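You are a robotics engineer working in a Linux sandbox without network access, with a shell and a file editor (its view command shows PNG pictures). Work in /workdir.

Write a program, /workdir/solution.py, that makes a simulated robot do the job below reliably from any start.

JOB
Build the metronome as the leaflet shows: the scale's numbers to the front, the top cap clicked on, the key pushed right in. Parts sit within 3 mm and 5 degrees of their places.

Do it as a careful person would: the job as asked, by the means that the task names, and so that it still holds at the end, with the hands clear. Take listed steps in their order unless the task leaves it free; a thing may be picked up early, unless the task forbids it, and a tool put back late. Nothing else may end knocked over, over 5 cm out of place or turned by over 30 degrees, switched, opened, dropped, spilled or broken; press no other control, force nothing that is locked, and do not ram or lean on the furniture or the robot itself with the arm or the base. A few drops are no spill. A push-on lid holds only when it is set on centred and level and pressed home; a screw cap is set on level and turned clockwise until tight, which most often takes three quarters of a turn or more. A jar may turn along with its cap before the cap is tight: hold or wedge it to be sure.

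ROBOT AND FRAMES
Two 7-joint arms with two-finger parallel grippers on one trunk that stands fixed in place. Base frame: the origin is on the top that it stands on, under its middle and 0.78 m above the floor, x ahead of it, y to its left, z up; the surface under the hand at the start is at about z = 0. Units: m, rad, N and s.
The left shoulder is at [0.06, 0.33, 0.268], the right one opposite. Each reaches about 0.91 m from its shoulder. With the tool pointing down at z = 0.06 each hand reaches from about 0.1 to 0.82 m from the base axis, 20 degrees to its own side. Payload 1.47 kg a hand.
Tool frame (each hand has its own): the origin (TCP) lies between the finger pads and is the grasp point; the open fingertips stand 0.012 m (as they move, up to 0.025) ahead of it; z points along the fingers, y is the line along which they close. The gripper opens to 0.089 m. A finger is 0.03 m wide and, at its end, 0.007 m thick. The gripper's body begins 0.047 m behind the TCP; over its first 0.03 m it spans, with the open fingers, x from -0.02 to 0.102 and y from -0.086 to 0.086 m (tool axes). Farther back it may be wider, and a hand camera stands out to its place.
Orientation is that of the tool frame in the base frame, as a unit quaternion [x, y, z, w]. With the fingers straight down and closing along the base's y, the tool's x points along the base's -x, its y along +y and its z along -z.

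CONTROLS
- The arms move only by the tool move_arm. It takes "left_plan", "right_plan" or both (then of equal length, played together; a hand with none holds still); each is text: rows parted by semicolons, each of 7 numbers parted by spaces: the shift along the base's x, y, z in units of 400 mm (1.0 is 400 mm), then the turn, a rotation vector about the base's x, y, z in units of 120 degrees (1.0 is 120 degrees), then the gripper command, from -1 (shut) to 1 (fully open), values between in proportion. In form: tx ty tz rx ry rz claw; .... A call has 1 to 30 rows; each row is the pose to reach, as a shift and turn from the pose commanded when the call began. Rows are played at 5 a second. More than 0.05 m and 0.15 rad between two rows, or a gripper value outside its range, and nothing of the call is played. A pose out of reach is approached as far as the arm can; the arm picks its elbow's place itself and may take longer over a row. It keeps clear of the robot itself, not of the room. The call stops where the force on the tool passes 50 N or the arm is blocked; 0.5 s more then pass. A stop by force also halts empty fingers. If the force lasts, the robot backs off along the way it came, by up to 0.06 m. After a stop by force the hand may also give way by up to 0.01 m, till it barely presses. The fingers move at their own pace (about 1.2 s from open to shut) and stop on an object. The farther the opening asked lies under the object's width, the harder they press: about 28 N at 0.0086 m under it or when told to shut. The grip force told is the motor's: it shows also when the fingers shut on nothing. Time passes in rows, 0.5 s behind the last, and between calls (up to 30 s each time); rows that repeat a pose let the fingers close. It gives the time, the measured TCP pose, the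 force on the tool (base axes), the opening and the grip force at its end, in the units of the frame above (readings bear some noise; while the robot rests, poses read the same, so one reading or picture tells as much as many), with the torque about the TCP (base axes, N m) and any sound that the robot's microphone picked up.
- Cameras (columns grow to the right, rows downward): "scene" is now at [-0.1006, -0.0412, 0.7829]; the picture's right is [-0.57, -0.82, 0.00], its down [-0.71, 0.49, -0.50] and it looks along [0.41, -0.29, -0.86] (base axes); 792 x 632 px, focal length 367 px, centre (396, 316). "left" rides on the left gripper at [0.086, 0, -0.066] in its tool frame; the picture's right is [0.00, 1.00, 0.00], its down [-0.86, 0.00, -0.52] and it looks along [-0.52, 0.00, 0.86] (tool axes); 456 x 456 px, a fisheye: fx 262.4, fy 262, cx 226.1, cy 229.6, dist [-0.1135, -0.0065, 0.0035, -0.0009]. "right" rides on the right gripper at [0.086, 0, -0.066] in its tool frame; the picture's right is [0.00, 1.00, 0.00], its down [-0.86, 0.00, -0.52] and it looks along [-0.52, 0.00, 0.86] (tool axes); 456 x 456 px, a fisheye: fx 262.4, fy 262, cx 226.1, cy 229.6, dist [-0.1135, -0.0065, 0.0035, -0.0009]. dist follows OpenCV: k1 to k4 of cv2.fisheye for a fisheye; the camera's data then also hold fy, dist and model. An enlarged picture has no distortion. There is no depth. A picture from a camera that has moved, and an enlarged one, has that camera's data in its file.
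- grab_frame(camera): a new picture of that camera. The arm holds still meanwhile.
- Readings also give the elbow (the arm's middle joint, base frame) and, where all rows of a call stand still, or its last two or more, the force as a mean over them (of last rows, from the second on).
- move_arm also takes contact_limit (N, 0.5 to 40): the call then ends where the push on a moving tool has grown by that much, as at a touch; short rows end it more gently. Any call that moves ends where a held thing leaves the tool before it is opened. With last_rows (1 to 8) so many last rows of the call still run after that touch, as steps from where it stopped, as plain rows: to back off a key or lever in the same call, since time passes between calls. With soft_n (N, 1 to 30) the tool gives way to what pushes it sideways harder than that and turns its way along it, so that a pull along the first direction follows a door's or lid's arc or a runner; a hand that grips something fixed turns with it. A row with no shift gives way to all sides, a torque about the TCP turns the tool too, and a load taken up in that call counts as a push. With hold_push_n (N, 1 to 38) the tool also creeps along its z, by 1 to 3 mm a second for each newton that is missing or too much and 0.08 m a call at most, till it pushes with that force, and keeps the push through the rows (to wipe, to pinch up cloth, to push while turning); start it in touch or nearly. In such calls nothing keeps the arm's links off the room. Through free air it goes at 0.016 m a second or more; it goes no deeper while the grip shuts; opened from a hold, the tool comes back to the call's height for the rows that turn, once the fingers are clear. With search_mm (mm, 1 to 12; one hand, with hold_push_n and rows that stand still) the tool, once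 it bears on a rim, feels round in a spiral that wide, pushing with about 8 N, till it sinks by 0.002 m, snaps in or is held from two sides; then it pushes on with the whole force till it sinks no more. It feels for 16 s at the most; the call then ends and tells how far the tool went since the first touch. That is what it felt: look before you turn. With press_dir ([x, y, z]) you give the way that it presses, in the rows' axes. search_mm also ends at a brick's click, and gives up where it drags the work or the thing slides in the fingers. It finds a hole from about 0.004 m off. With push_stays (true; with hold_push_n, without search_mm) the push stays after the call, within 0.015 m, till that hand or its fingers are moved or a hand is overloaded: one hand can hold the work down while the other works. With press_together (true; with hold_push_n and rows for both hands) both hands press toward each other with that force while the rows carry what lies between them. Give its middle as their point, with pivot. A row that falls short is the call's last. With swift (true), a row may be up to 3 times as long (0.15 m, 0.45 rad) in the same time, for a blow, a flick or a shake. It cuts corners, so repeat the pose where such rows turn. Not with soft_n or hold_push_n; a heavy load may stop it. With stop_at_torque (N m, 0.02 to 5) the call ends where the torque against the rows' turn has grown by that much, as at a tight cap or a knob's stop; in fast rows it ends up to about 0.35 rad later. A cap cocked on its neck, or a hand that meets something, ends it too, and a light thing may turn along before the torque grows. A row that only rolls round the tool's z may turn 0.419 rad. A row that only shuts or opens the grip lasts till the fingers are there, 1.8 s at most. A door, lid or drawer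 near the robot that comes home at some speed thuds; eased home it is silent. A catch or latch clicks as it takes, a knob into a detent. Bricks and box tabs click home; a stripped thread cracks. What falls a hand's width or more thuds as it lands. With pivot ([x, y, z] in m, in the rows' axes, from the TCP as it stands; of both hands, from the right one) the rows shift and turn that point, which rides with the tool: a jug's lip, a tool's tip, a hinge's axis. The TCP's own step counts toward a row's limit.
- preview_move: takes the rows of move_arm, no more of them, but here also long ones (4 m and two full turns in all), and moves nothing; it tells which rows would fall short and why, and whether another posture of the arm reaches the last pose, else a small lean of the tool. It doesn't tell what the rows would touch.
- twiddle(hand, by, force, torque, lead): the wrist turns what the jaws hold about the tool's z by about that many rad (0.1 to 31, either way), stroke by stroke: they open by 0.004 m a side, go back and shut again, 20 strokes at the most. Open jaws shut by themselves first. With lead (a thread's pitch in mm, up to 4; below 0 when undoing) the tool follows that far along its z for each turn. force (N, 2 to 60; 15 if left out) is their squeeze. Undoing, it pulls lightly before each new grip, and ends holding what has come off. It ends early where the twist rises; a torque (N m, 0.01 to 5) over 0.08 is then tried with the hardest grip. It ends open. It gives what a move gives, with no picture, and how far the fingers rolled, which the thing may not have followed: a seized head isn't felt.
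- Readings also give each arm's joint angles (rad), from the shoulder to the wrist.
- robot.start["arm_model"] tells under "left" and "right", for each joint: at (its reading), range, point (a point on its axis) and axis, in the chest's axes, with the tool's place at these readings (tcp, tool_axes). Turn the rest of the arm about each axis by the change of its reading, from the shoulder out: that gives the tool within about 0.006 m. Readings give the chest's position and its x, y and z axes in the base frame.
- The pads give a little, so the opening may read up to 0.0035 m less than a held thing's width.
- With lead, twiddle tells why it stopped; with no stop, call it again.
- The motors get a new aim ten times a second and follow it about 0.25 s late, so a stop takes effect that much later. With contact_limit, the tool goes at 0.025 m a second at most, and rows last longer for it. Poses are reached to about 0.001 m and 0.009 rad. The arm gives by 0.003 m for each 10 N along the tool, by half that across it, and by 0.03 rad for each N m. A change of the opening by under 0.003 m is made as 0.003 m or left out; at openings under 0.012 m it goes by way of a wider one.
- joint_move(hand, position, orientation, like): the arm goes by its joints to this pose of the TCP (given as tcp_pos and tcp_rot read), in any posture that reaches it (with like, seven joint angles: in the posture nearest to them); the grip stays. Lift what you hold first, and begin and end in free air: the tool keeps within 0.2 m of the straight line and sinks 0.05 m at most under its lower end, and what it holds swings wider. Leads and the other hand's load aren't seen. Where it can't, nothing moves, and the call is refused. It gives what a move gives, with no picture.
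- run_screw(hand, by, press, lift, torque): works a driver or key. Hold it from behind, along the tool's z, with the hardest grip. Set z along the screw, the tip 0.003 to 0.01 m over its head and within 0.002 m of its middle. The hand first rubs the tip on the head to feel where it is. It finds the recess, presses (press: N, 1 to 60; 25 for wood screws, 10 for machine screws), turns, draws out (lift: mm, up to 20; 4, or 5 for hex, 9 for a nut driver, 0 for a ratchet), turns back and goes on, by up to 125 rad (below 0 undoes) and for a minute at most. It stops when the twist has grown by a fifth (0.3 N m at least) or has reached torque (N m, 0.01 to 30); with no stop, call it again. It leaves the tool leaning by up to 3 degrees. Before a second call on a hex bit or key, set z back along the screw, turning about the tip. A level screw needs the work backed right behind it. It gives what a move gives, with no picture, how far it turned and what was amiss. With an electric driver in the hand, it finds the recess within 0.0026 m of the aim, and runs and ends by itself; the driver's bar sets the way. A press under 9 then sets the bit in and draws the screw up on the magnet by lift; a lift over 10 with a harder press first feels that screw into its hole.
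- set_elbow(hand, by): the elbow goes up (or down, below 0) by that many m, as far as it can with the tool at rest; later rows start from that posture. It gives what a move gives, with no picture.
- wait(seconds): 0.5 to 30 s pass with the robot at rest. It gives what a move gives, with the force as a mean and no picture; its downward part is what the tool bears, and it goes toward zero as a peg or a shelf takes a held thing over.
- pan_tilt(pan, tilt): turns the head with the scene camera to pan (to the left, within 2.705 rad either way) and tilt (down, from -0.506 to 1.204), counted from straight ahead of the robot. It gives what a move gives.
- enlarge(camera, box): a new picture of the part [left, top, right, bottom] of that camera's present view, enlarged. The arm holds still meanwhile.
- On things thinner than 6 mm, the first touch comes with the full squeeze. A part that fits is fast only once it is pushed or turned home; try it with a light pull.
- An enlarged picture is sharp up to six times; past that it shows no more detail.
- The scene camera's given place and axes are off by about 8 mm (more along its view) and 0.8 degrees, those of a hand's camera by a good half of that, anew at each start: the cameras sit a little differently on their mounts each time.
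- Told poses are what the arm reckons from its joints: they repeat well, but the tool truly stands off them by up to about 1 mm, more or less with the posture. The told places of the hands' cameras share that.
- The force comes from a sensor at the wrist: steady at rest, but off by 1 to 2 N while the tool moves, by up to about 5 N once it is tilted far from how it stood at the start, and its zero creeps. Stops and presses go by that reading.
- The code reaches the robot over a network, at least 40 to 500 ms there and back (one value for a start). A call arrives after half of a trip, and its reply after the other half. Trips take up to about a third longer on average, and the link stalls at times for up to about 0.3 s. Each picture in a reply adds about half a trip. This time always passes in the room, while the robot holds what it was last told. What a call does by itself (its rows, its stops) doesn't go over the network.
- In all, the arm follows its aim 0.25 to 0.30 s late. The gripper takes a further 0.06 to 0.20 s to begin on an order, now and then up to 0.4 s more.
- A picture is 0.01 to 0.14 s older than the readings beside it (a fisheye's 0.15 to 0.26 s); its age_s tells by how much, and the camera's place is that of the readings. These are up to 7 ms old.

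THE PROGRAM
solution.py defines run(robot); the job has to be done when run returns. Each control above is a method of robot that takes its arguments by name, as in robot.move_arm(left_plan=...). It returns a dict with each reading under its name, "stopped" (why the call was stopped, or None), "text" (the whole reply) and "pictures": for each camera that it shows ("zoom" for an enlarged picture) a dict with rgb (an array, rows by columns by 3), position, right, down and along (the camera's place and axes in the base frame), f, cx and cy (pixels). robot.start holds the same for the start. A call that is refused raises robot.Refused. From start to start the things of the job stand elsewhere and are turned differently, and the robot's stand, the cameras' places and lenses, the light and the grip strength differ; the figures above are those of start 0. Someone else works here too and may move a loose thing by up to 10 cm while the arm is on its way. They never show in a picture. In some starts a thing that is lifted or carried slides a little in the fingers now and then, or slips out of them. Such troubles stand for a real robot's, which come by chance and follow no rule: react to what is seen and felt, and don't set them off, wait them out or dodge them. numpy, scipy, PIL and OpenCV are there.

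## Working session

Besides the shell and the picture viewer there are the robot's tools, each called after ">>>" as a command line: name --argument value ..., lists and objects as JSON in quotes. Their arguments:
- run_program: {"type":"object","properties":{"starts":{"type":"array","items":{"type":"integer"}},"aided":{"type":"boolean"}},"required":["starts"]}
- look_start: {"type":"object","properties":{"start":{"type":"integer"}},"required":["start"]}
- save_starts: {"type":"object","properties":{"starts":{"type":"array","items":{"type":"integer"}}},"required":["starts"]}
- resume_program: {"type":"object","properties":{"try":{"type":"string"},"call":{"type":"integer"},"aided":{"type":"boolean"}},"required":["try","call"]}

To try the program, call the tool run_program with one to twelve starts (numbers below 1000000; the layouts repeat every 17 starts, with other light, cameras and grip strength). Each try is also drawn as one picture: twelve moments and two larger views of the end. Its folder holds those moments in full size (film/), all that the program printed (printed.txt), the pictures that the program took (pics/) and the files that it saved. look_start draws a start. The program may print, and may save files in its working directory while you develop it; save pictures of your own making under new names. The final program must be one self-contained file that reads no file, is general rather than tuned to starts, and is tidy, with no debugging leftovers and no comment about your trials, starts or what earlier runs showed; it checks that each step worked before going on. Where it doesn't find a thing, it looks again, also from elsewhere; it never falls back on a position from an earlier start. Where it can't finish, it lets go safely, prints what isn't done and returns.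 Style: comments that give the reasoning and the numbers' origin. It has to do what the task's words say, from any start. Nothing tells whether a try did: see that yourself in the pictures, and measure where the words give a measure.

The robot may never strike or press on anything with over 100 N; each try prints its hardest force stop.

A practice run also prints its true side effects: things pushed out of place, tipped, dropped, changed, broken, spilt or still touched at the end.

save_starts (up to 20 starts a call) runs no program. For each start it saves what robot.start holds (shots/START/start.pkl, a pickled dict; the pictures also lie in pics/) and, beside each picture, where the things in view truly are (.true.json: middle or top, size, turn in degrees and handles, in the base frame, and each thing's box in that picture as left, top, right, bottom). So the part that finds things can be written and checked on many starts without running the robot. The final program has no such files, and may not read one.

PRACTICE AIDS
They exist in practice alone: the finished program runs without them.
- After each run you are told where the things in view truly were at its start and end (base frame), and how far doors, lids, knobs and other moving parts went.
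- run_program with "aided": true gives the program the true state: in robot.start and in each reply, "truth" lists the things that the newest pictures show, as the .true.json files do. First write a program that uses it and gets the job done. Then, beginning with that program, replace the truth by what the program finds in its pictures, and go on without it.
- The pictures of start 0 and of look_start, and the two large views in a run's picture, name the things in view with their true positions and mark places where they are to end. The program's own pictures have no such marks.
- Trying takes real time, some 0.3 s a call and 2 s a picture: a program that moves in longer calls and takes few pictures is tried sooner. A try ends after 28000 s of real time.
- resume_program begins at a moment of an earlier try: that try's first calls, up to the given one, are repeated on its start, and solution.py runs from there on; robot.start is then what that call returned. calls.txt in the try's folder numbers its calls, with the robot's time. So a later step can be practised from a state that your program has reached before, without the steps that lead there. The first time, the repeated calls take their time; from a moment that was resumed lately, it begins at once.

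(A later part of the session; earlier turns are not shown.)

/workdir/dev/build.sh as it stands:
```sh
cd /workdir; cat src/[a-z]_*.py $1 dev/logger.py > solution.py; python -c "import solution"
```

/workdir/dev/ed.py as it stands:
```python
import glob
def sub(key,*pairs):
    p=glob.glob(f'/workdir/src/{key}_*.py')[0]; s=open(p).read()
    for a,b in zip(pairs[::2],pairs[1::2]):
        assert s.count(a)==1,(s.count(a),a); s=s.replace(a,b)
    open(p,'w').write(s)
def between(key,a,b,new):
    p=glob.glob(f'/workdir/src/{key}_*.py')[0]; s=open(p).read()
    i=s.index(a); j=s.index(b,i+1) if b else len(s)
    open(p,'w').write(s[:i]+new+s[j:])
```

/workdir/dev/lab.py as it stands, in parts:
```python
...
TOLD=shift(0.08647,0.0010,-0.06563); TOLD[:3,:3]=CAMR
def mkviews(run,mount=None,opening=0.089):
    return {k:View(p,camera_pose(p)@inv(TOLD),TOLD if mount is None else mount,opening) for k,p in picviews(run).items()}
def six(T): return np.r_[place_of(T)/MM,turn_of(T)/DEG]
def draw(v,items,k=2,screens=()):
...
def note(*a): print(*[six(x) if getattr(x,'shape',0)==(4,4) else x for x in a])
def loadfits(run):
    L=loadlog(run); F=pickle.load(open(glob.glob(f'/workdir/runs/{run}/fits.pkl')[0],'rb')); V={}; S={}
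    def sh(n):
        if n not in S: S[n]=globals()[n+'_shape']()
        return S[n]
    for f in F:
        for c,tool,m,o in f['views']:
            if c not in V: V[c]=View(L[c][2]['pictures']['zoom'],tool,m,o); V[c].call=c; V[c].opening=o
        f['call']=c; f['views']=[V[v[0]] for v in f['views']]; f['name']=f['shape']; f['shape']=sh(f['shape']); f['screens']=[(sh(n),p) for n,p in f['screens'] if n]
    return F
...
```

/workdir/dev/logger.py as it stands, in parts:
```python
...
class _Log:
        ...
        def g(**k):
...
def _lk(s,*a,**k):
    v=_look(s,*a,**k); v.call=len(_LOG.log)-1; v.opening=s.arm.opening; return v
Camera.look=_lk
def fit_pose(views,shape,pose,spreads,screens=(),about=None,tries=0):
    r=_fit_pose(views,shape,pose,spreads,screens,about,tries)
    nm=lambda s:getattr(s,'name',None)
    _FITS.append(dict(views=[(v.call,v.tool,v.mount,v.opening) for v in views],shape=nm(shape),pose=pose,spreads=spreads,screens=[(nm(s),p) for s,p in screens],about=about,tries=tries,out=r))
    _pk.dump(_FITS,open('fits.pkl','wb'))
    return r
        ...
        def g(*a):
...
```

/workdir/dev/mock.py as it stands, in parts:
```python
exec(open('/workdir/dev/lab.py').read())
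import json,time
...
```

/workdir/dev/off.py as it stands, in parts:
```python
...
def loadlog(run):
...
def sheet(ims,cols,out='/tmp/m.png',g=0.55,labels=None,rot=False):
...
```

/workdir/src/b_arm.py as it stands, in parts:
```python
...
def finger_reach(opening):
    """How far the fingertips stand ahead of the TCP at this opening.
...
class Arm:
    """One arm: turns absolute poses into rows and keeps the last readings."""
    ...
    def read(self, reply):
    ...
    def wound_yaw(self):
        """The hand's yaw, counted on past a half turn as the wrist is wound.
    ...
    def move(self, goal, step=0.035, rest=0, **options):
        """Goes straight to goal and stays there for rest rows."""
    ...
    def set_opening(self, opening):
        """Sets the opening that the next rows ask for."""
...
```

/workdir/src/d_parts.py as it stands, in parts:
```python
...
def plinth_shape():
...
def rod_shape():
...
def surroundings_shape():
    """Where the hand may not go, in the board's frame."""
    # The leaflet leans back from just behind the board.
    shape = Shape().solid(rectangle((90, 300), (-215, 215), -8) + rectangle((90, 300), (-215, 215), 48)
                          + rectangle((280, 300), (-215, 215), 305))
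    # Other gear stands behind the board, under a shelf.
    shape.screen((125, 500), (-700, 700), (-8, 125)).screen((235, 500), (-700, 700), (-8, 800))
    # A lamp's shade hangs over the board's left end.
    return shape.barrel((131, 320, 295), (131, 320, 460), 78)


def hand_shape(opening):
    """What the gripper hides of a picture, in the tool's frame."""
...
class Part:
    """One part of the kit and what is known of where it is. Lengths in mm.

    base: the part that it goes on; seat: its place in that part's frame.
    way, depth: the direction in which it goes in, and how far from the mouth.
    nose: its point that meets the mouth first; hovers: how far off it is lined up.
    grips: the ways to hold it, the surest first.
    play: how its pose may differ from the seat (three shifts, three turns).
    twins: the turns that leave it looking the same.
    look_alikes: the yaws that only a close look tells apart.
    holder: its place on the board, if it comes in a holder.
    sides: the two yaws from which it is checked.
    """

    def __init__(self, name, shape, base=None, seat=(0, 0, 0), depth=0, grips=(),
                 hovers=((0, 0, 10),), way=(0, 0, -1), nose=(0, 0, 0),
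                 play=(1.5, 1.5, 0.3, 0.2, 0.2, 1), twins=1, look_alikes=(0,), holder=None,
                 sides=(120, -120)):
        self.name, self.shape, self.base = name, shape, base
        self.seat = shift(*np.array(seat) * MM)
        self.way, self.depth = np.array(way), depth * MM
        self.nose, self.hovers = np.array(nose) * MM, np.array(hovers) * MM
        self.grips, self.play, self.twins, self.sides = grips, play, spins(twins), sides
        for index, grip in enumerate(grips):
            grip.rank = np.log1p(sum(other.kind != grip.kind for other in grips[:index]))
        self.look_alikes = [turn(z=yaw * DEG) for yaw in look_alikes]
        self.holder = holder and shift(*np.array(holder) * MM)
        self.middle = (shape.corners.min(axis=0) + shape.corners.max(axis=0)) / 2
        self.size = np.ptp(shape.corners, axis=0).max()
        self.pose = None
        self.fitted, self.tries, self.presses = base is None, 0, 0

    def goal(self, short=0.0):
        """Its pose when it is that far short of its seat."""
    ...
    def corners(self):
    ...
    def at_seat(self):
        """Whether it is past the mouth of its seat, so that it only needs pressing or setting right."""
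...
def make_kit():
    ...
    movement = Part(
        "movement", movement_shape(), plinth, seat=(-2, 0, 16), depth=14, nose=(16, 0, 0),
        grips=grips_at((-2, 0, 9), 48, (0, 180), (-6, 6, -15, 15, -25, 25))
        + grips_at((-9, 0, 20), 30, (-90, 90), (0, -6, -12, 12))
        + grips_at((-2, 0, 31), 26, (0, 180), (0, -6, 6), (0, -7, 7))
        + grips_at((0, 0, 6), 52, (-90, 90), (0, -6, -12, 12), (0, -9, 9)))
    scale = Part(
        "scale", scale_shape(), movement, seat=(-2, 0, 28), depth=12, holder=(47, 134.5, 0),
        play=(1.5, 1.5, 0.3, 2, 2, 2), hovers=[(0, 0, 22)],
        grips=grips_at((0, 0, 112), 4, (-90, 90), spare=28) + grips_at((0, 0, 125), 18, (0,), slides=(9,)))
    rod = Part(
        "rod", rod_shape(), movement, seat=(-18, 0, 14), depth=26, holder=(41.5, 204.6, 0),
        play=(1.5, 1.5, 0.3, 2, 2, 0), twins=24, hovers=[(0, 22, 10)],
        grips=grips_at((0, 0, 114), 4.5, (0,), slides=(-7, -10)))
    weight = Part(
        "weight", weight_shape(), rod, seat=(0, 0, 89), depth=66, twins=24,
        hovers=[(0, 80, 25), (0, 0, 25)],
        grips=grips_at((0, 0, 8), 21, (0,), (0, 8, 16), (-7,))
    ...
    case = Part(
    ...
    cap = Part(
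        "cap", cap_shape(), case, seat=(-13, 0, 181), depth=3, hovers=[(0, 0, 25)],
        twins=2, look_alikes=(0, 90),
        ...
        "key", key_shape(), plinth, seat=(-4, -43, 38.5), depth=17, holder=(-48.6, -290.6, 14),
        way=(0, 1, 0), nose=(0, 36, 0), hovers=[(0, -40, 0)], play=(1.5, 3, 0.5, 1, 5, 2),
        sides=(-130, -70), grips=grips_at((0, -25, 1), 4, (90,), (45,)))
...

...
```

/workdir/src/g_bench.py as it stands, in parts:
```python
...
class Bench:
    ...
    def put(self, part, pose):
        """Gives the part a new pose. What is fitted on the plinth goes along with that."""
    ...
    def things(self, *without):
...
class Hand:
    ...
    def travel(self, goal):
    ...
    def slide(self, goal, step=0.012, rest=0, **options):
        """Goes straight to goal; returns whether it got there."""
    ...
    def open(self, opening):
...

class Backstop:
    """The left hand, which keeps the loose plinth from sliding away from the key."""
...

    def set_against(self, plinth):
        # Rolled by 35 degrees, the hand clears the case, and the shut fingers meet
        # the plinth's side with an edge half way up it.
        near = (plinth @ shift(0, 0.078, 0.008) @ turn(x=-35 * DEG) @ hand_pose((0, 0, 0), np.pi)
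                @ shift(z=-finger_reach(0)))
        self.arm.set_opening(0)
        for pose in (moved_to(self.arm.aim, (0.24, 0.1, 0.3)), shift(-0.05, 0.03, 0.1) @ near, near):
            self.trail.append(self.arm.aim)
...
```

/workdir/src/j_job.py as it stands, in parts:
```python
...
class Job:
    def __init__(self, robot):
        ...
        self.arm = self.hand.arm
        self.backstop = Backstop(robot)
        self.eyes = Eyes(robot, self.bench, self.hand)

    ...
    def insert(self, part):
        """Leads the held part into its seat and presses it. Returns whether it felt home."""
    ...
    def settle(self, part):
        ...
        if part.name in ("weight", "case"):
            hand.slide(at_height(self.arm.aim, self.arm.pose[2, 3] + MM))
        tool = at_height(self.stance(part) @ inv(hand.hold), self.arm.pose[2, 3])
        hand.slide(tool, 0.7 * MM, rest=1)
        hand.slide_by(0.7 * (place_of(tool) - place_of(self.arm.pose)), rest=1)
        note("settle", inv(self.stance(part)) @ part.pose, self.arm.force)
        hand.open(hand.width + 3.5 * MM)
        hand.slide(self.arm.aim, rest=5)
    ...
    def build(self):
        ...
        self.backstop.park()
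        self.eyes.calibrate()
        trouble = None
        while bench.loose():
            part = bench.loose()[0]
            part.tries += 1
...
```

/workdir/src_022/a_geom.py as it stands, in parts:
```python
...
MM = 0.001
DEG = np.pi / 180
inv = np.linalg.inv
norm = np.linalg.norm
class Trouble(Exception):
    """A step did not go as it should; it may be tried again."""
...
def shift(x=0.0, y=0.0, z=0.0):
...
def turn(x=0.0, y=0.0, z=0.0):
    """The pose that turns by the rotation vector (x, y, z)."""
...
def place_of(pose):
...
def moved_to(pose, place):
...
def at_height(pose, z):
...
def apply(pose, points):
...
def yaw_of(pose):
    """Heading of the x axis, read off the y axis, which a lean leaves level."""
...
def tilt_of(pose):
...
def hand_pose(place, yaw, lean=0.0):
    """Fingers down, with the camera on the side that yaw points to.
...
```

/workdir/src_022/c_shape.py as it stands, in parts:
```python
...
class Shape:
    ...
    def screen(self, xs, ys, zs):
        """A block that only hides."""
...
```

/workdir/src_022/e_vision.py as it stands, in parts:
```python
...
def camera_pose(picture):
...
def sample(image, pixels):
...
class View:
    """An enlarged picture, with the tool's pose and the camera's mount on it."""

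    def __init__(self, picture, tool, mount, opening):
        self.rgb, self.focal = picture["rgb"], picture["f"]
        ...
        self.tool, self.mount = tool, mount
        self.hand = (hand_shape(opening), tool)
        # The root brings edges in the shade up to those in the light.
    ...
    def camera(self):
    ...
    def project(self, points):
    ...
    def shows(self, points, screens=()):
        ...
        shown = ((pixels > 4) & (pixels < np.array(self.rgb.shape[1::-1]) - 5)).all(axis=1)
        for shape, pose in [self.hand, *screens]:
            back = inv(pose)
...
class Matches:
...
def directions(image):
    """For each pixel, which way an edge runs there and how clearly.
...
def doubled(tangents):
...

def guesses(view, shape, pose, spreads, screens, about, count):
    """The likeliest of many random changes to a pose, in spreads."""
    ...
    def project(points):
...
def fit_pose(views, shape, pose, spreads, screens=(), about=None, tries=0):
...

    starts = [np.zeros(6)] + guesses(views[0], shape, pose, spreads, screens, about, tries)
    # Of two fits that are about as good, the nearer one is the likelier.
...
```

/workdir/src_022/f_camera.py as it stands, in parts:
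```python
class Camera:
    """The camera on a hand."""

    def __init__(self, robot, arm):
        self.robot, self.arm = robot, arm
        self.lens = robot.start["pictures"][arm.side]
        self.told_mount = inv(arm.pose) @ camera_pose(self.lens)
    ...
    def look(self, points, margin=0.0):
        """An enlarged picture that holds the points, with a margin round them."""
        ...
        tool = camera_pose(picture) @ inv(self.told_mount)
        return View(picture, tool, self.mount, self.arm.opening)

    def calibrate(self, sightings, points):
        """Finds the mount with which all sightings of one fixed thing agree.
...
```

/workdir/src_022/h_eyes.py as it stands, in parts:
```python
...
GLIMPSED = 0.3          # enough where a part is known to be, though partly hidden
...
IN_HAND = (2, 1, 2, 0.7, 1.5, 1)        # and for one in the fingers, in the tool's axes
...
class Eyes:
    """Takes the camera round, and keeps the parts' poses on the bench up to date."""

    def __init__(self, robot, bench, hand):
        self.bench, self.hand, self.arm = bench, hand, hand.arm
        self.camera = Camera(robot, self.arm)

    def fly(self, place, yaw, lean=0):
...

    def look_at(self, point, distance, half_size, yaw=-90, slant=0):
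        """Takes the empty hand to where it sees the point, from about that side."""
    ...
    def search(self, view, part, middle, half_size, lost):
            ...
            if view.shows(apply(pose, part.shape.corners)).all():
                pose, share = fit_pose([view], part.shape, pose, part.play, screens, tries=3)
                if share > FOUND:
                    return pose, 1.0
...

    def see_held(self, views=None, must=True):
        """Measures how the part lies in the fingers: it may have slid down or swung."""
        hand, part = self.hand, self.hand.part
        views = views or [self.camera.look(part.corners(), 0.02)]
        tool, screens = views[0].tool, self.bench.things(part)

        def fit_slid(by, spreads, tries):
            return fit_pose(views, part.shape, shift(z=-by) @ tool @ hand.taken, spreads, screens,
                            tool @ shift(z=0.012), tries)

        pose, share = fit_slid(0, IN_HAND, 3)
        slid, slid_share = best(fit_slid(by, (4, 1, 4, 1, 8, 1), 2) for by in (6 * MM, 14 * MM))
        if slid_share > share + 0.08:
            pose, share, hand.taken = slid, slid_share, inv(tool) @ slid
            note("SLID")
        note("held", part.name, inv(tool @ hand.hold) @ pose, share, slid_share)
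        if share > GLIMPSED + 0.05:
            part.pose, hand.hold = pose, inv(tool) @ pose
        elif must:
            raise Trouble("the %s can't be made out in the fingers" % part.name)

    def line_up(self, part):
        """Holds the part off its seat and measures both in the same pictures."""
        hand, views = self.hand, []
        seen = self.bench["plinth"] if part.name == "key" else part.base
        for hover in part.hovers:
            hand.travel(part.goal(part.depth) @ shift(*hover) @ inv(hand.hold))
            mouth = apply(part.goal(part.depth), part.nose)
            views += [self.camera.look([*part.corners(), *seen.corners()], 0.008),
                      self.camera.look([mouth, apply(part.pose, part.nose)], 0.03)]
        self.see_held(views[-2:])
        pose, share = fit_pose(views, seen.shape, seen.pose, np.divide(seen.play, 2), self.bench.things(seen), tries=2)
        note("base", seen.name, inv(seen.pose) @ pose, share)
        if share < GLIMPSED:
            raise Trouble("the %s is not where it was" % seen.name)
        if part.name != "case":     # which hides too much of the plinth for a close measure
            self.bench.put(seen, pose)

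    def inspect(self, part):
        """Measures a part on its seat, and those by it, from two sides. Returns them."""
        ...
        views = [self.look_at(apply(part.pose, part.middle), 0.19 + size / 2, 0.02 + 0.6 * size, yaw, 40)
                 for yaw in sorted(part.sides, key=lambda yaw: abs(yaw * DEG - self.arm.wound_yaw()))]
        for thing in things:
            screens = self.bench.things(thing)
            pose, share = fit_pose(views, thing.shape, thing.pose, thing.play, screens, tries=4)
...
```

View /tmp/m.png

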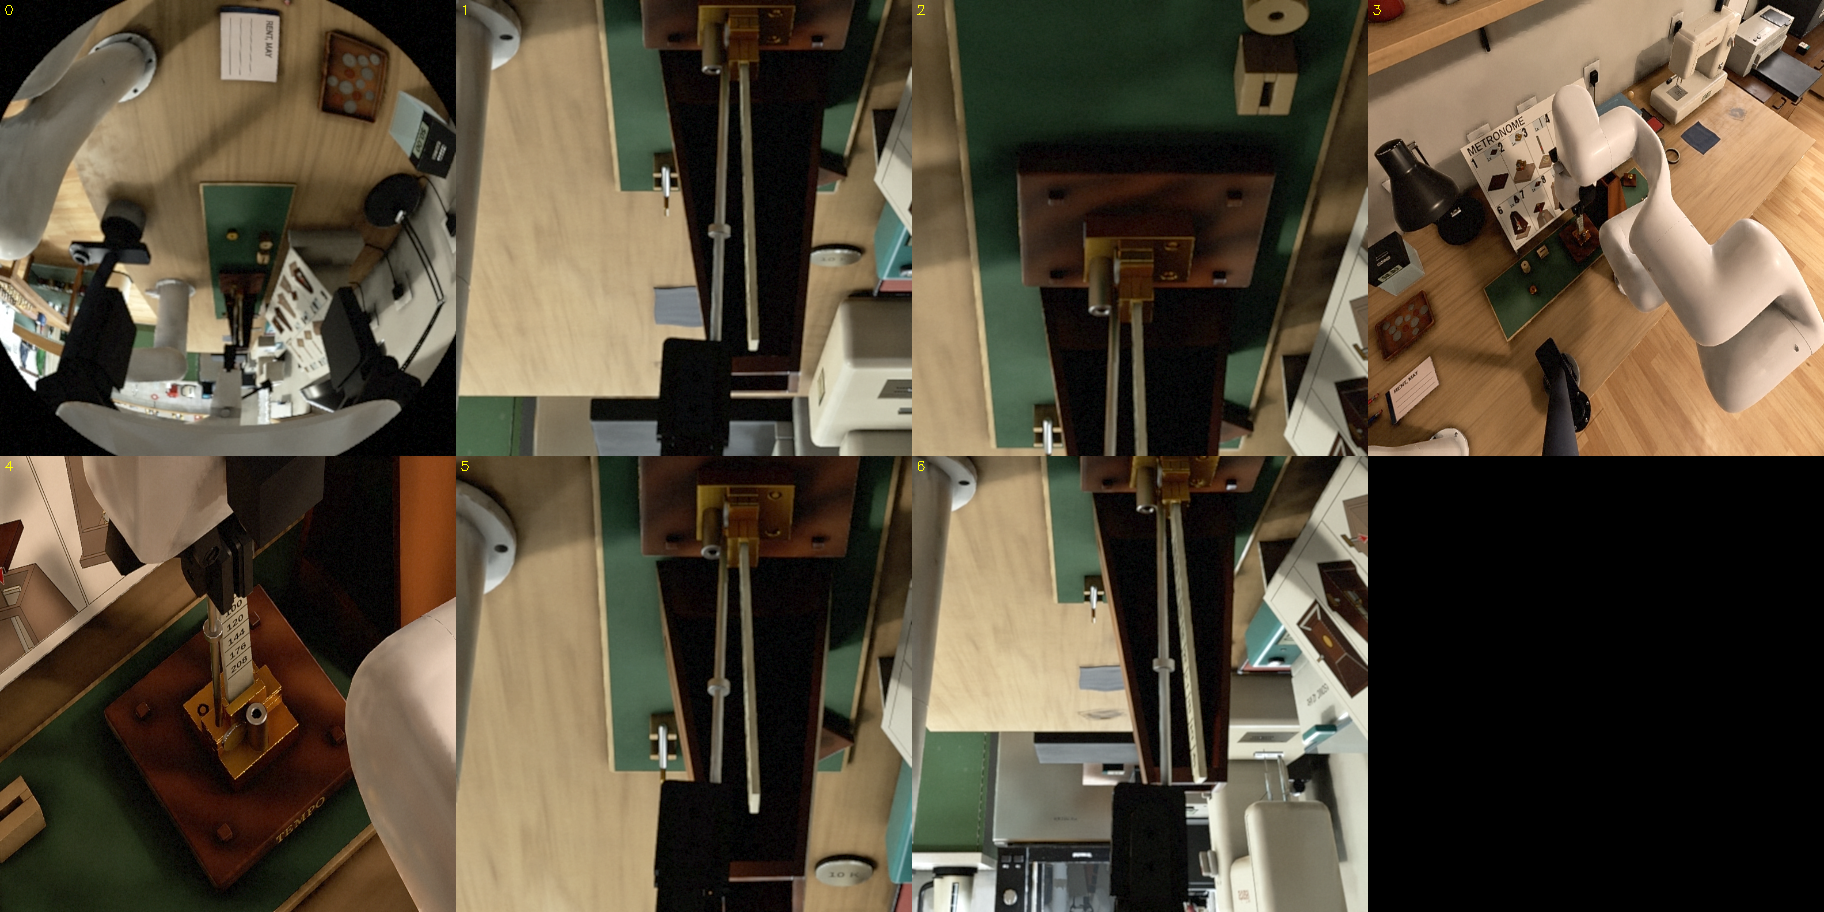

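View /workdir/runs/024_start11/film.png

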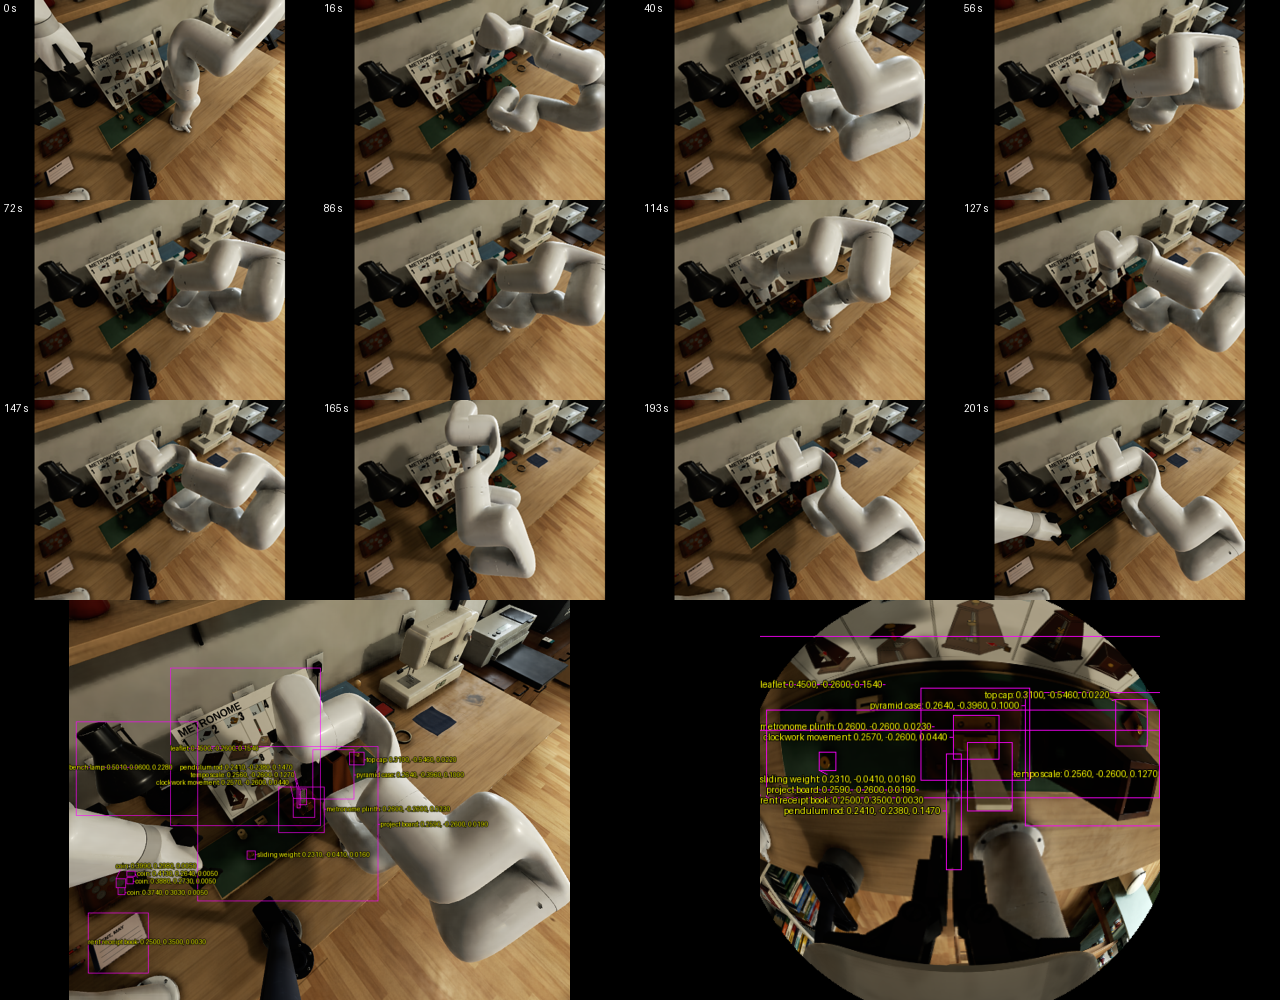

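```bash
cd /workdir && cp -r src src_023 && python3 - <<'E'
import sys; sys.path.insert(0,'dev')
from ed import *
between('e','def guesses(','def fit_pose(','''def guesses(views, shape, pose, spreads, screens, about, count):
    """The likeliest of many random changes to a pose, in spreads.

    The best of a first lot, judged on blurred pictures, are scattered once more.
    """
    seen = [(view, view.edges(shape, pose, screens)) for view in views[:2] if count]
    seen = [(view, edges[::len(edges) // 120 + 1]) for view, edges in seen if len(edges)]
    if not seen:
        return []

    def placed(points, changes):
        turns = Rotation.from_rotvec((changes * spreads)[:, 3:]).as_matrix()
        points = apply(inv(about) @ pose, points) @ turns.transpose(0, 2, 1)
        return apply(about, points + (changes * spreads)[:, None, :3])

    def ranked(changes, blur):
        score = 0
        for view, edges in seen:
            pixels = view.project(placed(edges[:, :3], changes))
            tangents = view.project(placed(edges[:, :3] + MM * edges[:, 3:], changes)) - pixels
            width = max(blur * view.focal / norm(place_of(about) - place_of(view.camera)), 1.0)
            field = sample(cv2.GaussianBlur(directions(view.image), (0, 0), width), pixels)
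            score = score + (field * doubled(tangents)).sum(axis=(1, 2))
        return changes[np.argsort(-score)]

    chance = np.random.default_rng(0)
    changes = ranked(chance.normal(0, 1.3, (2500, 6)), 1.3 * MM)[:100]
    changes = ranked(np.repeat(changes, 15, axis=0) + chance.normal(0, 0.2, (1500, 6)), 0.7 * MM)
    points, chosen = placed(seen[0][1][:, :3], changes), []
    while len(changes) and len(chosen) < count:
        chosen.append(changes[0])
        apart = np.abs(points - points[0]).max(axis=(1, 2)) > 3 * MM
        changes, points = changes[apart], points[apart]
    return chosen


''')
sub('e','guesses(views[0], shape','guesses(views, shape',
 'self.hand = (hand_shape(opening), tool)','self.hands = [(hand_shape(arm.opening), arm.pose) for arm in arms]',
 'def __init__(self, picture, tool, mount, opening):','def __init__(self, picture, tool, mount, arms):',
 'in [self.hand, *screens]','in [*self.hands, *screens]')
sub('f','''    """The camera on a hand."""

    def __init__(self, robot, arm):
        self.robot, self.arm = robot, arm
''','''    """The camera on a hand. The other hand may be in its view, too."""

    def __init__(self, robot, arm, *other):
        self.robot, self.arm, self.arms = robot, arm, (arm, *other)
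''','self.mount, self.arm.opening)','self.mount, self.arms)')
import re
s=open('dev/logger.py').read()
s=s.replace("v.opening=s.arm.opening","v.opening=[(a.opening,a.pose) for a in s.arms]")
open('dev/logger.py','w').write(s)
s=open('dev/lab.py').read()
s=s.replace("def mkviews","from types import SimpleNamespace as NS\ndef arms(o,tool): return [NS(opening=a,pose=b) for a,b in (o if isinstance(o,list) else [(o,tool)])]\ndef mkviews")
s=s.replace("else mount,opening)","else mount,arms(opening,camera_pose(p)@inv(TOLD)))").replace("tool,m,o); V[c].call","tool,m,arms(o,tool)); V[c].call")
open('dev/lab.py','w').write(s)
E
cat > /tmp/a.py <<'E'
exec(open('/workdir/dev/lab.py').read())
import time
F=loadfits('023_start11'); L=loadlog('024_start11')
f=[f for f in F if f['call']==85 and f['name']=='rod'][0]
board=f['screens'][0][1]; print([getattr(s,'name',len(s.solids)) for s,p in f['screens']])
tool=f['views'][0].tool
def sv(i):
    p=L[i][2]['pictures']['zoom']; return View(p,camera_pose(p),np.eye(4),[NS(opening=0.0043,pose=tool)])
v=sv(5); t=time.time()
pose,share=fit_pose([v],plinth_shape(),board,(8,8,8,.4,.4,.4),f['screens'][2:],tries=5); print(six(inv(board)@pose),share,time.time()-t)
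mount=inv(v.camera)@board@inv(pose)@v.camera; print(six(mount)); v.mount=mount
s=sv(4); s.mount=mount
taken=inv([g for g in F if g['call']==82][0]['views'][0].tool)@[g for g in F if g['call']==82][0]['pose']
R=rod_shape(); ims=[draw(v,[(plinth_shape(),board)],1)]
for views in ([s,f['views'][0]],[s,*f['views']]):
  for by in (0,10):
    t=time.time()
    pose,share=fit_pose(views,R,shift(z=-by*MM)@tool@taken,(3,1,10,1,7,1),f['screens'],tool@shift(z=0.012),4)
    print(six(inv(tool@taken)@pose),share,apply(pose,(0,0,0.0775))*1000,tilt_of(pose)/DEG,time.time()-t)
for d in range(-12,13,4):
    p,sh=fit_pose(views[:2],R,pose@shift(z=d*MM),(1,1,1,.5,.5,1),f['screens'],tool@shift(z=0.012),0); print(d,six(inv(pose)@p),sh)
ims+=[draw(w,[(R,pose)],1,f['screens']) for w in views]
sheet(ims,4,rot=True,g=.7)
E
python3 /tmp/a.py
```

```text
[6, 7, 4, 1, 1, 1, 3, 2]
[ 3.27  1.77  8.25 -0.18 -0.17  0.05] 0.5351816625383277 0.26137495040893555
[-1.68 -2.97  6.03  0.18 -0.15 -0.11]
[ -0.42  -0.31 -23.33  -0.33   0.76   0.05] 0.5898833385227304 [ 240.75 -237.36  147.53] 3.3986868240772488 0.31987833976745605
[ -0.38  -0.31 -23.35  -0.33   0.73   0.06] 0.5898442817702169 [ 240.76 -237.35  147.5 ] 3.425117847664866 0.33394622802734375
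[ -0.58  -0.29 -23.21  -0.33   0.84   0.06] 0.6037686238920099 [ 240.69 -237.33  147.64] 3.318425425089553 0.4060053825378418
[ -0.57  -0.29 -23.23  -0.33   0.83   0.06] 0.6026487852894098 [ 240.69 -237.33  147.62] 3.3294812499639885 0.4194321632385254
-12 [  0.16  -0.2  -11.93  -0.1   -0.03   0.01] 0.3746714183015151
-8 [ 0.06 -0.13 -8.18 -0.07  0.02  0.01] 0.3737784901887323
-4 [ 0.13 -0.19 -4.   -0.09 -0.02  0.01] 0.4415487438853454
0 [ 0.12 -0.03 -0.09 -0.01 -0.05 -0.  ] 0.5898771620461726
4 [ 0.36 -0.06  3.74 -0.02 -0.16  0.  ] 0.4640980649405676
8 [ 0.19 -0.2   8.02 -0.1  -0.03  0.01] 0.3763966072558946
12 [ 0.2  -0.2  11.92 -0.11 -0.04  0.01] 0.3818018485769884
```

View /tmp/m.png

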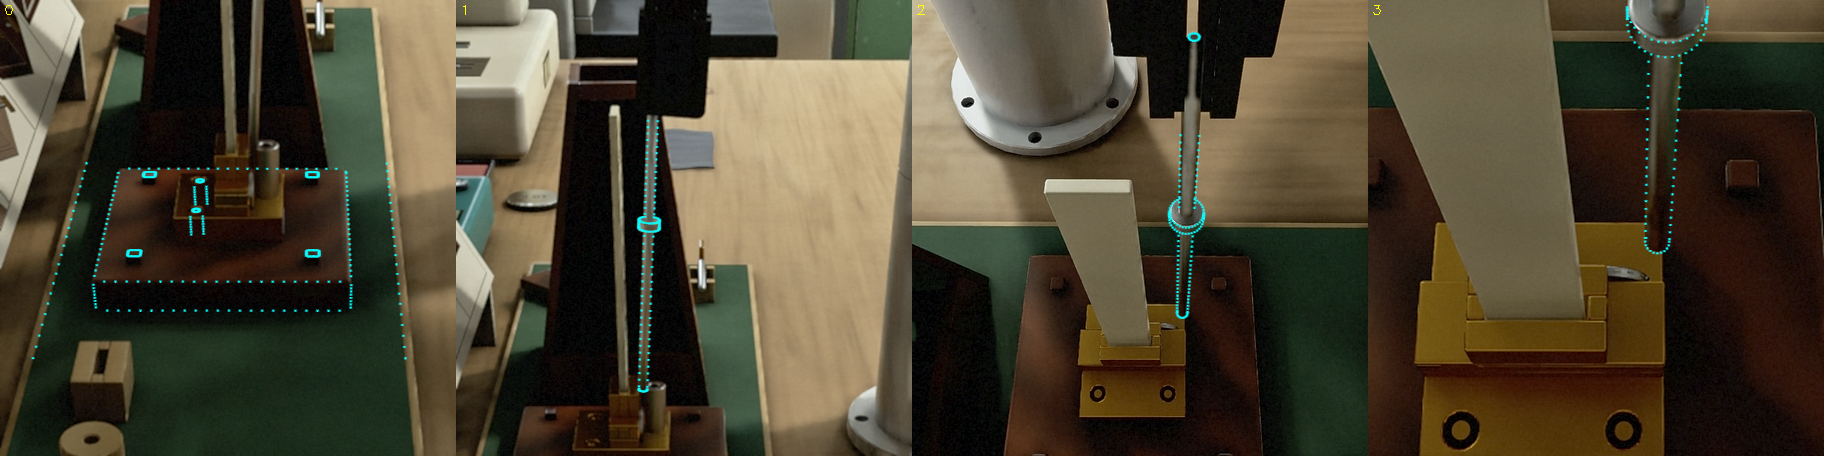

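```bash
cd /workdir && grep -A1 SLID runs/*/notes.txt | grep held | cut -c6-; grep -i 'slipped\|left the tool' runs/*/notes.txt | cut -c6-200; grep 'held key' runs/02[123]*/notes.txt | cut -c6- | awk '{print $1,$4,$5,$6,$7,$8,$9,$10,$11}' | head -50
```

```text
022_start15/notes.txt-209 held key [0.3 1.2 -4.1 4.1 -0.1 0.4] 0.62 0.62
022_start2/notes.txt-240 held cap [-0.8 0.9 -0.4 2.0 1.1 0.1] 0.64 0.64
022_start9/notes.txt-72 held scale [-0.5 9.3 -13.4 3.1 0.1 0.2] 0.83 0.83
023_start0/notes.txt-101 held rod [-27.3 1.2 -13.7 0.7 10.1 -0.2] 0.57 0.57
023_start11/notes.txt-82 held rod [-6.4 -0.3 -18.9 -0.3 4.1 0.0] 0.48 0.48
023_start5/notes.txt-112 held rod [-3.7 -0.4 -14.4 -0.0 2.0 -0.1] 0.59 0.59
019_start9/notes.txt:66 stop stopped in row 9 (right hand): the held thing left the tool; the commanded pose is now the measured one
019_start9/notes.txt:66 TROUBLE the scale slipped out of the fingers
022_start9/notes.txt:73 stop stopped in row 5 (right hand): the held thing left the tool; the commanded pose is now the measured one
022_start9/notes.txt:73 TROUBLE the scale slipped out of the fingers
023_start0/notes.txt:30 stop stopped in row 8 (right hand): the held thing left the tool; the commanded pose is now the measured one
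023_start0/notes.txt:30 TROUBLE the movement slipped out of the fingers
021_start10/notes.txt:216 [0.1 0.2 -0.0 -0.1 -0.0 -0.3] 0.69 
021_start10/notes.txt:223 [0.5 0.3 0.5 0.5 -0.2 0.2] 0.61 
021_start16/notes.txt:214 [-0.9 -0.1 -0.1 0.1 0.1 0.0] 0.77 
021_start16/notes.txt:221 [-0.6 -0.1 0.1 0.2 0.0 0.1] 0.68 
021_start4/notes.txt:200 [-0.7 0.2 0.3 0.2 0.1 -0.1] 0.67 
021_start4/notes.txt:207 [-0.5 0.1 0.3 0.1 -0.0 0.2] 0.73 
021_start6/notes.txt:199 [-0.1 0.3 0.1 0.2 0.1 -0.1] 0.73 
021_start6/notes.txt:206 [0.0 0.2 0.2 0.1 0.1 -0.2] 0.72 
021_start7/notes.txt:198 [-0.3 0.6 0.1 0.4 0.0 0.0] 0.67 
021_start7/notes.txt:205 [0.1 0.6 0.2 0.5 -0.0 0.1] 0.67 
021_start8/notes.txt:214 [0.1 0.2 -0.4 -0.2 0.1 -0.2] 0.73 
021_start8/notes.txt:221 [0.2 0.2 -0.1 0.1 -0.0 -0.0] 0.67 
022_start0/notes.txt:221 [-0.0 -0.2 0.2 0.1 -0.0 0.2] 0.67 0.64
022_start0/notes.txt:228 [0.4 -0.0 0.0 0.1 -0.0 -0.2] 0.61 0.63
022_start11/notes.txt:243 [-0.5 -0.5 -0.5 -0.4 -0.0 0.2] 0.60 0.58
022_start11/notes.txt:250 [0.3 -0.3 -2.4 -1.4 0.1 0.0] 0.65 0.67
022_start12/notes.txt:206 [-0.5 0.2 0.3 0.3 0.1 -0.1] 0.69 0.69
022_start12/notes.txt:213 [0.4 -0.0 -0.0 -0.1 -0.1 0.2] 0.52 0.53
022_start13/notes.txt:235 [-0.8 0.7 0.2 0.1 0.1 -0.2] 0.56 0.51
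022_start13/notes.txt:242 [0.2 -0.1 0.5 0.2 -0.1 0.2] 0.61 0.60
022_start15/notes.txt:202 [0.1 -0.7 -0.0 -0.0 -0.0 -0.0] 0.50 0.49
022_start15/notes.txt:209 [0.3 1.2 -4.1 4.1 -0.1 0.4] 0.62 0.62
022_start16/notes.txt:202 [-0.2 0.1 -0.1 0.1 -0.0 0.1] 0.74 0.73
022_start16/notes.txt:209 [0.1 -0.0 0.2 0.1 -0.0 0.0] 0.66 0.65
022_start5/notes.txt:270 [0.3 -0.5 0.1 0.1 0.0 -0.0] 0.67 0.65
022_start5/notes.txt:277 [0.5 0.0 0.5 0.1 -0.0 -0.2] 0.72 0.68
023_start14/notes.txt:214 [-0.6 0.1 0.2 0.2 -0.0 0.1] 0.65 0.68
023_start14/notes.txt:221 [0.4 -0.1 0.1 0.0 0.1 -0.3] 0.56 0.63
023_start16/notes.txt:210 [-0.2 -0.1 -0.4 -0.1 -0.0 0.1] 0.76 0.74
023_start16/notes.txt:217 [0.3 0.0 0.5 0.2 -0.1 0.1] 0.68 0.65
023_start2/notes.txt:274 [-0.0 -0.2 -0.2 -0.0 0.1 -0.2] 0.74 0.75
023_start2/notes.txt:281 [0.5 -0.1 0.2 0.0 -0.0 0.2] 0.57 0.59
023_start5/notes.txt:271 [0.1 -0.7 0.1 0.2 -0.1 0.2] 0.71 0.69
023_start5/notes.txt:278 [0.4 -0.0 0.2 0.1 0.1 -0.4] 0.67 0.65
```

```bash
cd /workdir && python3 dev/calls.py 022_start9 68 74 scale | cut -c1-260; python3 dev/calls.py 019_start9 61 67 scale | cut -c1-260; python3 dev/calls.py 023_start0 26 31 movement | cut -c1-260; python3 dev/calls.py 023_start5 108 116 'pendulum' | cut -c1-260;  python3 dev/calls.py 023_start11 79 84 'pendulum' | cut -c1-260; tail -3 runs/021_start9/notes.txt
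```

```text
68 move_arm {'right_plan': 12, 'contact_limit': 5} t135 [310.2, -176.6, 145.0] yaw89 z[-1.9, 0.3] F[0.1, -0.2, 0.1] o31.5  T[0.309, -0.175, 0.083] -90.0 2
69 enlarge {}  T[0.309, -0.175, 0.083] -90.0 2
70 move_arm {'right_plan': 3} t137 [310.2, -176.6, 144.7] yaw89 z[-1.9, 0.3] F[0.2, -0.2, 0.1] o3.7  T[0.308, -0.175, 0.083] -91.0 2
71 move_arm {'right_plan': 12} t140 [311.8, -176.5, 199.5] yaw89 z[-1.9, 0.3] F[0.1, -0.2, -0.2] o3.7  T[0.31, -0.175, 0.124] -91.0 2
72 enlarge {}  T[0.31, -0.175, 0.124] -91.0 2
73 move_arm {'right_plan': 9} t142 [274.7, -261.9, 222.8] yaw89 z[-0.6, -1.4] F[-0.3, -0.4, 0.2] o0.0 stopped in row 5 (right hand): the held thing left the tool; the comma T[0.213, -0.199, 0.01] -98.0 90
74 move_arm {'right_plan': 3} t144 [274.8, -261.9, 222.7] yaw89 z[-0.6, -1.5] F[0.3, -0.3, 0.4] o20.0  T[0.213, -0.199, 0.01] -98.0 90
61 enlarge {}  T[0.309, -0.175, 0.083] -90.0 2
62 move_arm {'right_plan': 3} t125 [310.2, -175.2, 197.6] yaw-90 z[-1.7, -0.7] F[0.3, -0.4, 0.4] o31.5  T[0.309, -0.175, 0.083] -90.0 2
63 move_arm {'right_plan': 12, 'contact_limit': 5} t128 [309.9, -174.9, 144.0] yaw-90 z[-1.7, -0.7] F[0.3, -0.4, 0.2] o31.5  T[0.309, -0.175, 0.083] -90.0 2
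64 enlarge {}  T[0.309, -0.175, 0.083] -90.0 2
65 move_arm {'right_plan': 3} t130 [310.0, -174.9, 144.2] yaw-89 z[-1.7, -0.7] F[0.0, -0.3, 0.3] o3.7  T[0.308, -0.175, 0.083] -89.0 2
66 move_arm {'right_plan': 9} t132 [310.9, -174.7, 186.3] yaw-89 z[-1.6, -0.7] F[0.1, -0.1, 0.2] o0.0 stopped in row 9 (right hand): the held thing left the tool; the comma T[0.309, -0.175, 0.083] -90.0 2
67 move_arm {'right_plan': 3} t134 [310.9, -174.7, 186.3] yaw-89 z[-1.6, -0.7] F[0.1, -0.1, 0.2] o20.0  T[0.31, -0.175, 0.083] -90.0 3
26 enlarge {}  T[0.211, -0.015, 0.028] 26.0 0
27 move_arm {'right_plan': 3} t59 [211.1, -14.8, 39.9] yaw117 z[2.6, -5.5] F[0.0, -1.8, 2.4] o48.0  T[0.211, -0.015, 0.028] 27.0 0
28 move_arm {'right_plan': 4} t61 [211.0, -14.9, 52.3] yaw117 z[2.6, -5.5] F[0.6, -0.2, -2.0] o48.0  T[0.211, -0.015, 0.041] 26.0 0
29 enlarge {}  T[0.211, -0.015, 0.041] 26.0 0
30 move_arm {'right_plan': 26} t68 [217.9, -58.6, 150.6] yaw99 z[0.8, -5.9] F[0.6, 0.1, -0.8] o6.6 stopped in row 8 (right hand): the held thing left the tool; the commathud T[0.21, -0.012, 0.028] 28.0 0
31 move_arm {'right_plan': 3} t70 [218.1, -58.5, 150.3] yaw99 z[0.8, -5.9] F[0.1, -0.3, -0.6] o19.9  T[0.21, -0.012, 0.028] 28.0 0
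108 move_arm {'right_plan': 12, 'contact_limit': 5} t271 [290.9, -203.9, 147.2] yaw15 z[-0.4, -1.4] F[-0.3, -0.6, 0.0] o22.0  T[0.302, -0.203, 0.086] -90.0 2
109 enlarge {}  T[0.302, -0.203, 0.086] -90.0 2
110 move_arm {'right_plan': 3} t274 [291.0, -203.9, 147.2] yaw15 z[-0.4, -1.4] F[-0.1, -0.5, 0.2] o4.3  T[0.302, -0.203, 0.086] -90.0 2
111 move_arm {'right_plan': 12} t277 [291.1, -202.9, 201.7] yaw15 z[-0.3, -1.3] F[0.4, -0.3, -0.4] o4.3  T[0.303, -0.203, 0.128] -89.0 2
112 enlarge {}  T[0.303, -0.203, 0.127] -89.0 2
113 move_arm {'right_plan': 10} t281 [227.9, -386.3, 227.5] yaw1 z[1.4, 0.2] F[-0.1, -0.3, -0.3] o4.3  T[0.241, -0.387, 0.154] -104.0 0
114 enlarge {}  T[0.242, -0.387, 0.154] -104.0 0
115 enlarge {}  T[0.241, -0.387, 0.154] -104.0 0
116 move_arm {'right_plan': 5} t285 [227.9, -409.2, 228.5] yaw1 z[0.7, 0.1] F[-0.2, 0.0, -0.5] o4.3  T[0.241, -0.41, 0.155] -104.0 0
79 enlarge {}  T[0.302, -0.053, 0.086] -90.0 2
80 move_arm {'right_plan': 3} t180 [294.9, -52.7, 146.7] yaw15 z[-0.2, -1.7] F[0.1, -0.5, -0.1] o4.3  T[0.302, -0.053, 0.086] -90.0 2
81 move_arm {'right_plan': 12} t183 [295.3, -51.0, 201.6] yaw15 z[-0.1, -1.5] F[-0.1, 0.3, -0.5] o4.3  T[0.302, -0.052, 0.117] -89.0 2
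82 enlarge {}  T[0.302, -0.052, 0.117] -89.0 2
83 move_arm {'right_plan': 11} t188 [227.3, -238.4, 231.1] yaw-0 z[3.8, 0.1] F[0.0, 0.3, -0.3] o4.3  T[0.241, -0.238, 0.147] -104.0 3
84 enlarge {}  T[0.241, -0.238, 0.147] -104.0 3
95 left 22.83 force [-0.1 -0.3 -1.6] at [-0.1 2.0 22.8 0.6 0.2 1.3]
96 search force [0.7 -2.7 3.1] at [-1.5 -0.5 22.4 -0.1 -0.4 0.0]
98 TROUBLE the scale does not go in
```

```bash
cd /workdir && python3 - <<'E'
import sys; sys.path.insert(0,'dev')
from ed import *
sub('d',"""hovers: how far off it is lined up.""","""hover: how far off it is lined up, and how turned.""",
 """hovers=((0, 0, 10),), way""","""hover=(0, 0, 10, 0), way""",
 """        self.nose, self.hovers = np.array(nose) * MM, np.array(hovers) * MM
""","""        self.nose, self.hover = np.array(nose) * MM, shift(*np.array(hover[:3]) * MM) @ turn(z=hover[3] * DEG)
        self.slim = name in ("scale", "rod", "weight")      # measured from the side as well
""",
 "hovers=[(0, 0, 22)]","hover=(0, 0, 22, -35)",
 "hovers=[(0, 22, 10)]","hover=(0, 22, 10, 0)",
 "hovers=[(0, 80, 25), (0, 0, 25)]","hover=(0, 0, 25, 0)",
 "hovers=[(0, 0, 25)]","hover=(0, 0, 25, 0)",
 "hovers=[(0, -40, 0)]","hover=(0, -40, 0, 0)")
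between('g','class Backstop:','    def set_against','''class Helper:
    """The left hand: it watches from the side, and keeps the loose plinth from sliding away from the key."""

    # Rolled by 35 degrees, its camera sees the plinth, the hand clears the case,
    # and the shut fingers meet the plinth's side with an edge.
    ROLLED = turn(x=-35 * DEG) @ hand_pose((0, 0, 0), np.pi)

    def __init__(self, robot):
        self.arm, self.trail, self.touching = Arm(robot, "left"), [], False
        self.way = self.free = None

    def park(self):
        """Out of the right arm's way, passing in front of the lamp."""
        self.arm.set_opening(0)
        for place in ((0.24, self.arm.aim[1, 3], 0.46), (0.26, 0.26, 0.48)):
            if self.arm.move(moved_to(self.arm.aim, place)):
                raise Trouble("the left arm was stopped on its way")

    def watch(self, board):
        self.arm.move(board @ shift(0, 0.52, 0.44) @ self.ROLLED, rest=4)
        note("watch", self.arm.joints, np.array(self.arm.reply["left_elbow"]) / MM)

''')
sub('g','''        # Rolled by 35 degrees, the hand clears the case, and the shut fingers meet
        # the plinth's side with an edge half way up it.
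        near = (plinth @ shift(0, 0.078, 0.008) @ turn(x=-35 * DEG) @ hand_pose((0, 0, 0), np.pi)
                @ shift(z=-finger_reach(0)))
        self.arm.set_opening(0)
        for pose in (moved_to(self.arm.aim, (0.24, 0.1, 0.3)), shift''','''        near = plinth @ shift(0, 0.078, 0.008) @ self.ROLLED @ shift(z=-finger_reach(0))
        for pose in (moved_to(self.arm.aim, (0.23, 0.1, 0.3)), shift''')
sub('d','''    # A lamp's shade hangs''','''    # The left hand watches from high off the board's left end.
    shape.screen((-130, 80), (470, 800), (400, 800))
    # A lamp's shade hangs''')
sub('h','''    def __init__(self, robot, bench, hand):
        self.bench, self.hand, self.arm = bench, hand, hand.arm
        self.camera = Camera(robot, self.arm)
''','''    def __init__(self, robot, bench, hand, helper):
        self.bench, self.hand, self.arm = bench, hand, hand.arm
        self.camera, self.side = Camera(robot, self.arm), Camera(robot, helper.arm, self.arm)
''','''    def look_at(self''','''    def calibrate_side(self):
        """Corrects the left camera's mount, so that it shows the plinth where the right one does."""
        plinth = self.bench["plinth"]
        view = self.side.look(plinth.corners(), 0.04)
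        pose, share = fit_pose([view], plinth.shape, plinth.pose, (8, 8, 8, 0.4, 0.4, 0.4), tries=6)
        note("side", inv(plinth.pose) @ pose, share)
        if share > GLIMPSED:
            self.side.mount = inv(view.tool) @ plinth.pose @ inv(pose) @ view.camera

    def side_view(self, part, points):
        """For a slim part, a list with the left camera's picture of the points.

        The right camera lies in the plane between the fingers, and so can hardly
        tell how such a part has slid or swung in that plane.
        """
        calibrated = self.side.mount is not self.side.told_mount
        return [self.side.look(points, 0.025)] if part.slim and calibrated else []

    def look_at(self''',
'''                pose, share = fit_pose([view], part.shape, pose, part.play, screens, tries=3)
''','''                views = [view] + self.side_view(part, apply(pose, part.shape.corners))
                pose, share = fit_pose(views, part.shape, pose, part.play, screens, tries=3)
                note("likely", part.name, inv(bench.board) @ pose, share)
''',
'''self.arm.wound_yaw()))]
        for thing in things:''','''self.arm.wound_yaw()))]
        views += self.side_view(part, np.vstack([thing.corners() for thing in things]))
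        for thing in things:''')
between('h','    def see_held(','    def inspect(','''    def see_held(self, views=None, must=True):
        """Measures how the part lies in the fingers: it may have slid down or swung."""
        hand, part = self.hand, self.hand.part
        views = views or [self.camera.look(part.corners(), 0.02)] + self.side_view(part, part.corners())
        tool, screens = views[0].tool, self.bench.things(part)
        pads = tool @ shift(z=0.012)
        pose, share = fit_pose(views, part.shape, tool @ hand.taken, IN_HAND, screens, pads, 3)
        slid, slid_share = fit_pose(views, part.shape, shift(z=-0.012) @ tool @ hand.taken,
                                    (1, 1, 9, 0.7, 1.5 if part.name == "key" else 5, 1), screens,
                                    hand_pose(place_of(pads), yaw_of(tool)), 4)
        if slid_share > share + 0.06 and norm(place_of(pose) - place_of(slid)) > 3 * MM:
            pose, share, hand.taken = slid, slid_share, inv(tool) @ slid
            note("SLID")
        note("held", part.name, inv(tool @ hand.hold) @ pose, share, slid_share)
        if share > GLIMPSED + 0.05:
            part.pose, hand.hold = pose, inv(tool) @ pose
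            hand.taken = hand.hold if part.slim else hand.taken
        elif must:
            raise Trouble("the %s can't be made out in the fingers" % part.name)

    def line_up(self, part):
        """Holds the part off its seat and measures both in the same pictures."""
        seen = self.bench["plinth"] if part.name == "key" else part.base
        self.hand.travel(part.goal(part.depth) @ part.hover @ inv(self.hand.hold))
        both, mouth = [*part.corners(), *seen.corners()], apply(part.goal(part.depth), part.nose)
        views = [self.camera.look(both, 0.008), *self.side_view(part, both),
                 self.camera.look([mouth, apply(part.pose, part.nose)], 0.03)]
        self.see_held(views)
        pose, share = fit_pose(views, seen.shape, seen.pose, np.multiply(seen.play, 0.7), self.bench.things(seen), tries=3)
        note("base", seen.name, inv(seen.pose) @ pose, share)
        if share < GLIMPSED:
            raise Trouble("the %s is not where it was" % seen.name)
        if part.name != "case":     # which hides too much of the plinth for a close measure
            self.bench.put(seen, pose)

''')
s=open('src/j_job.py').read().replace('Backstop(','Helper(').replace('self.backstop','self.helper'); open('src/j_job.py','w').write(s)
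sub('j','Eyes(robot, self.bench, self.hand)','Eyes(robot, self.bench, self.hand, self.helper)',
'''        self.eyes.calibrate()
''','''        self.eyes.calibrate()
        self.helper.watch(bench.board)
        self.eyes.calibrate_side()
''','''            hand.slide(at_height(self.arm.aim, self.arm.pose[2, 3] + MM))
''','''            hand.slide(at_height(self.arm.aim, self.arm.pose[2, 3] + MM))
        else:
            self.eyes.see_held(must=False)
            if not part.at_seat():
                raise Trouble("the %s stands beside its seat" % part.name)
''')
E
sh dev/build.sh
```

```text
(no output)
```

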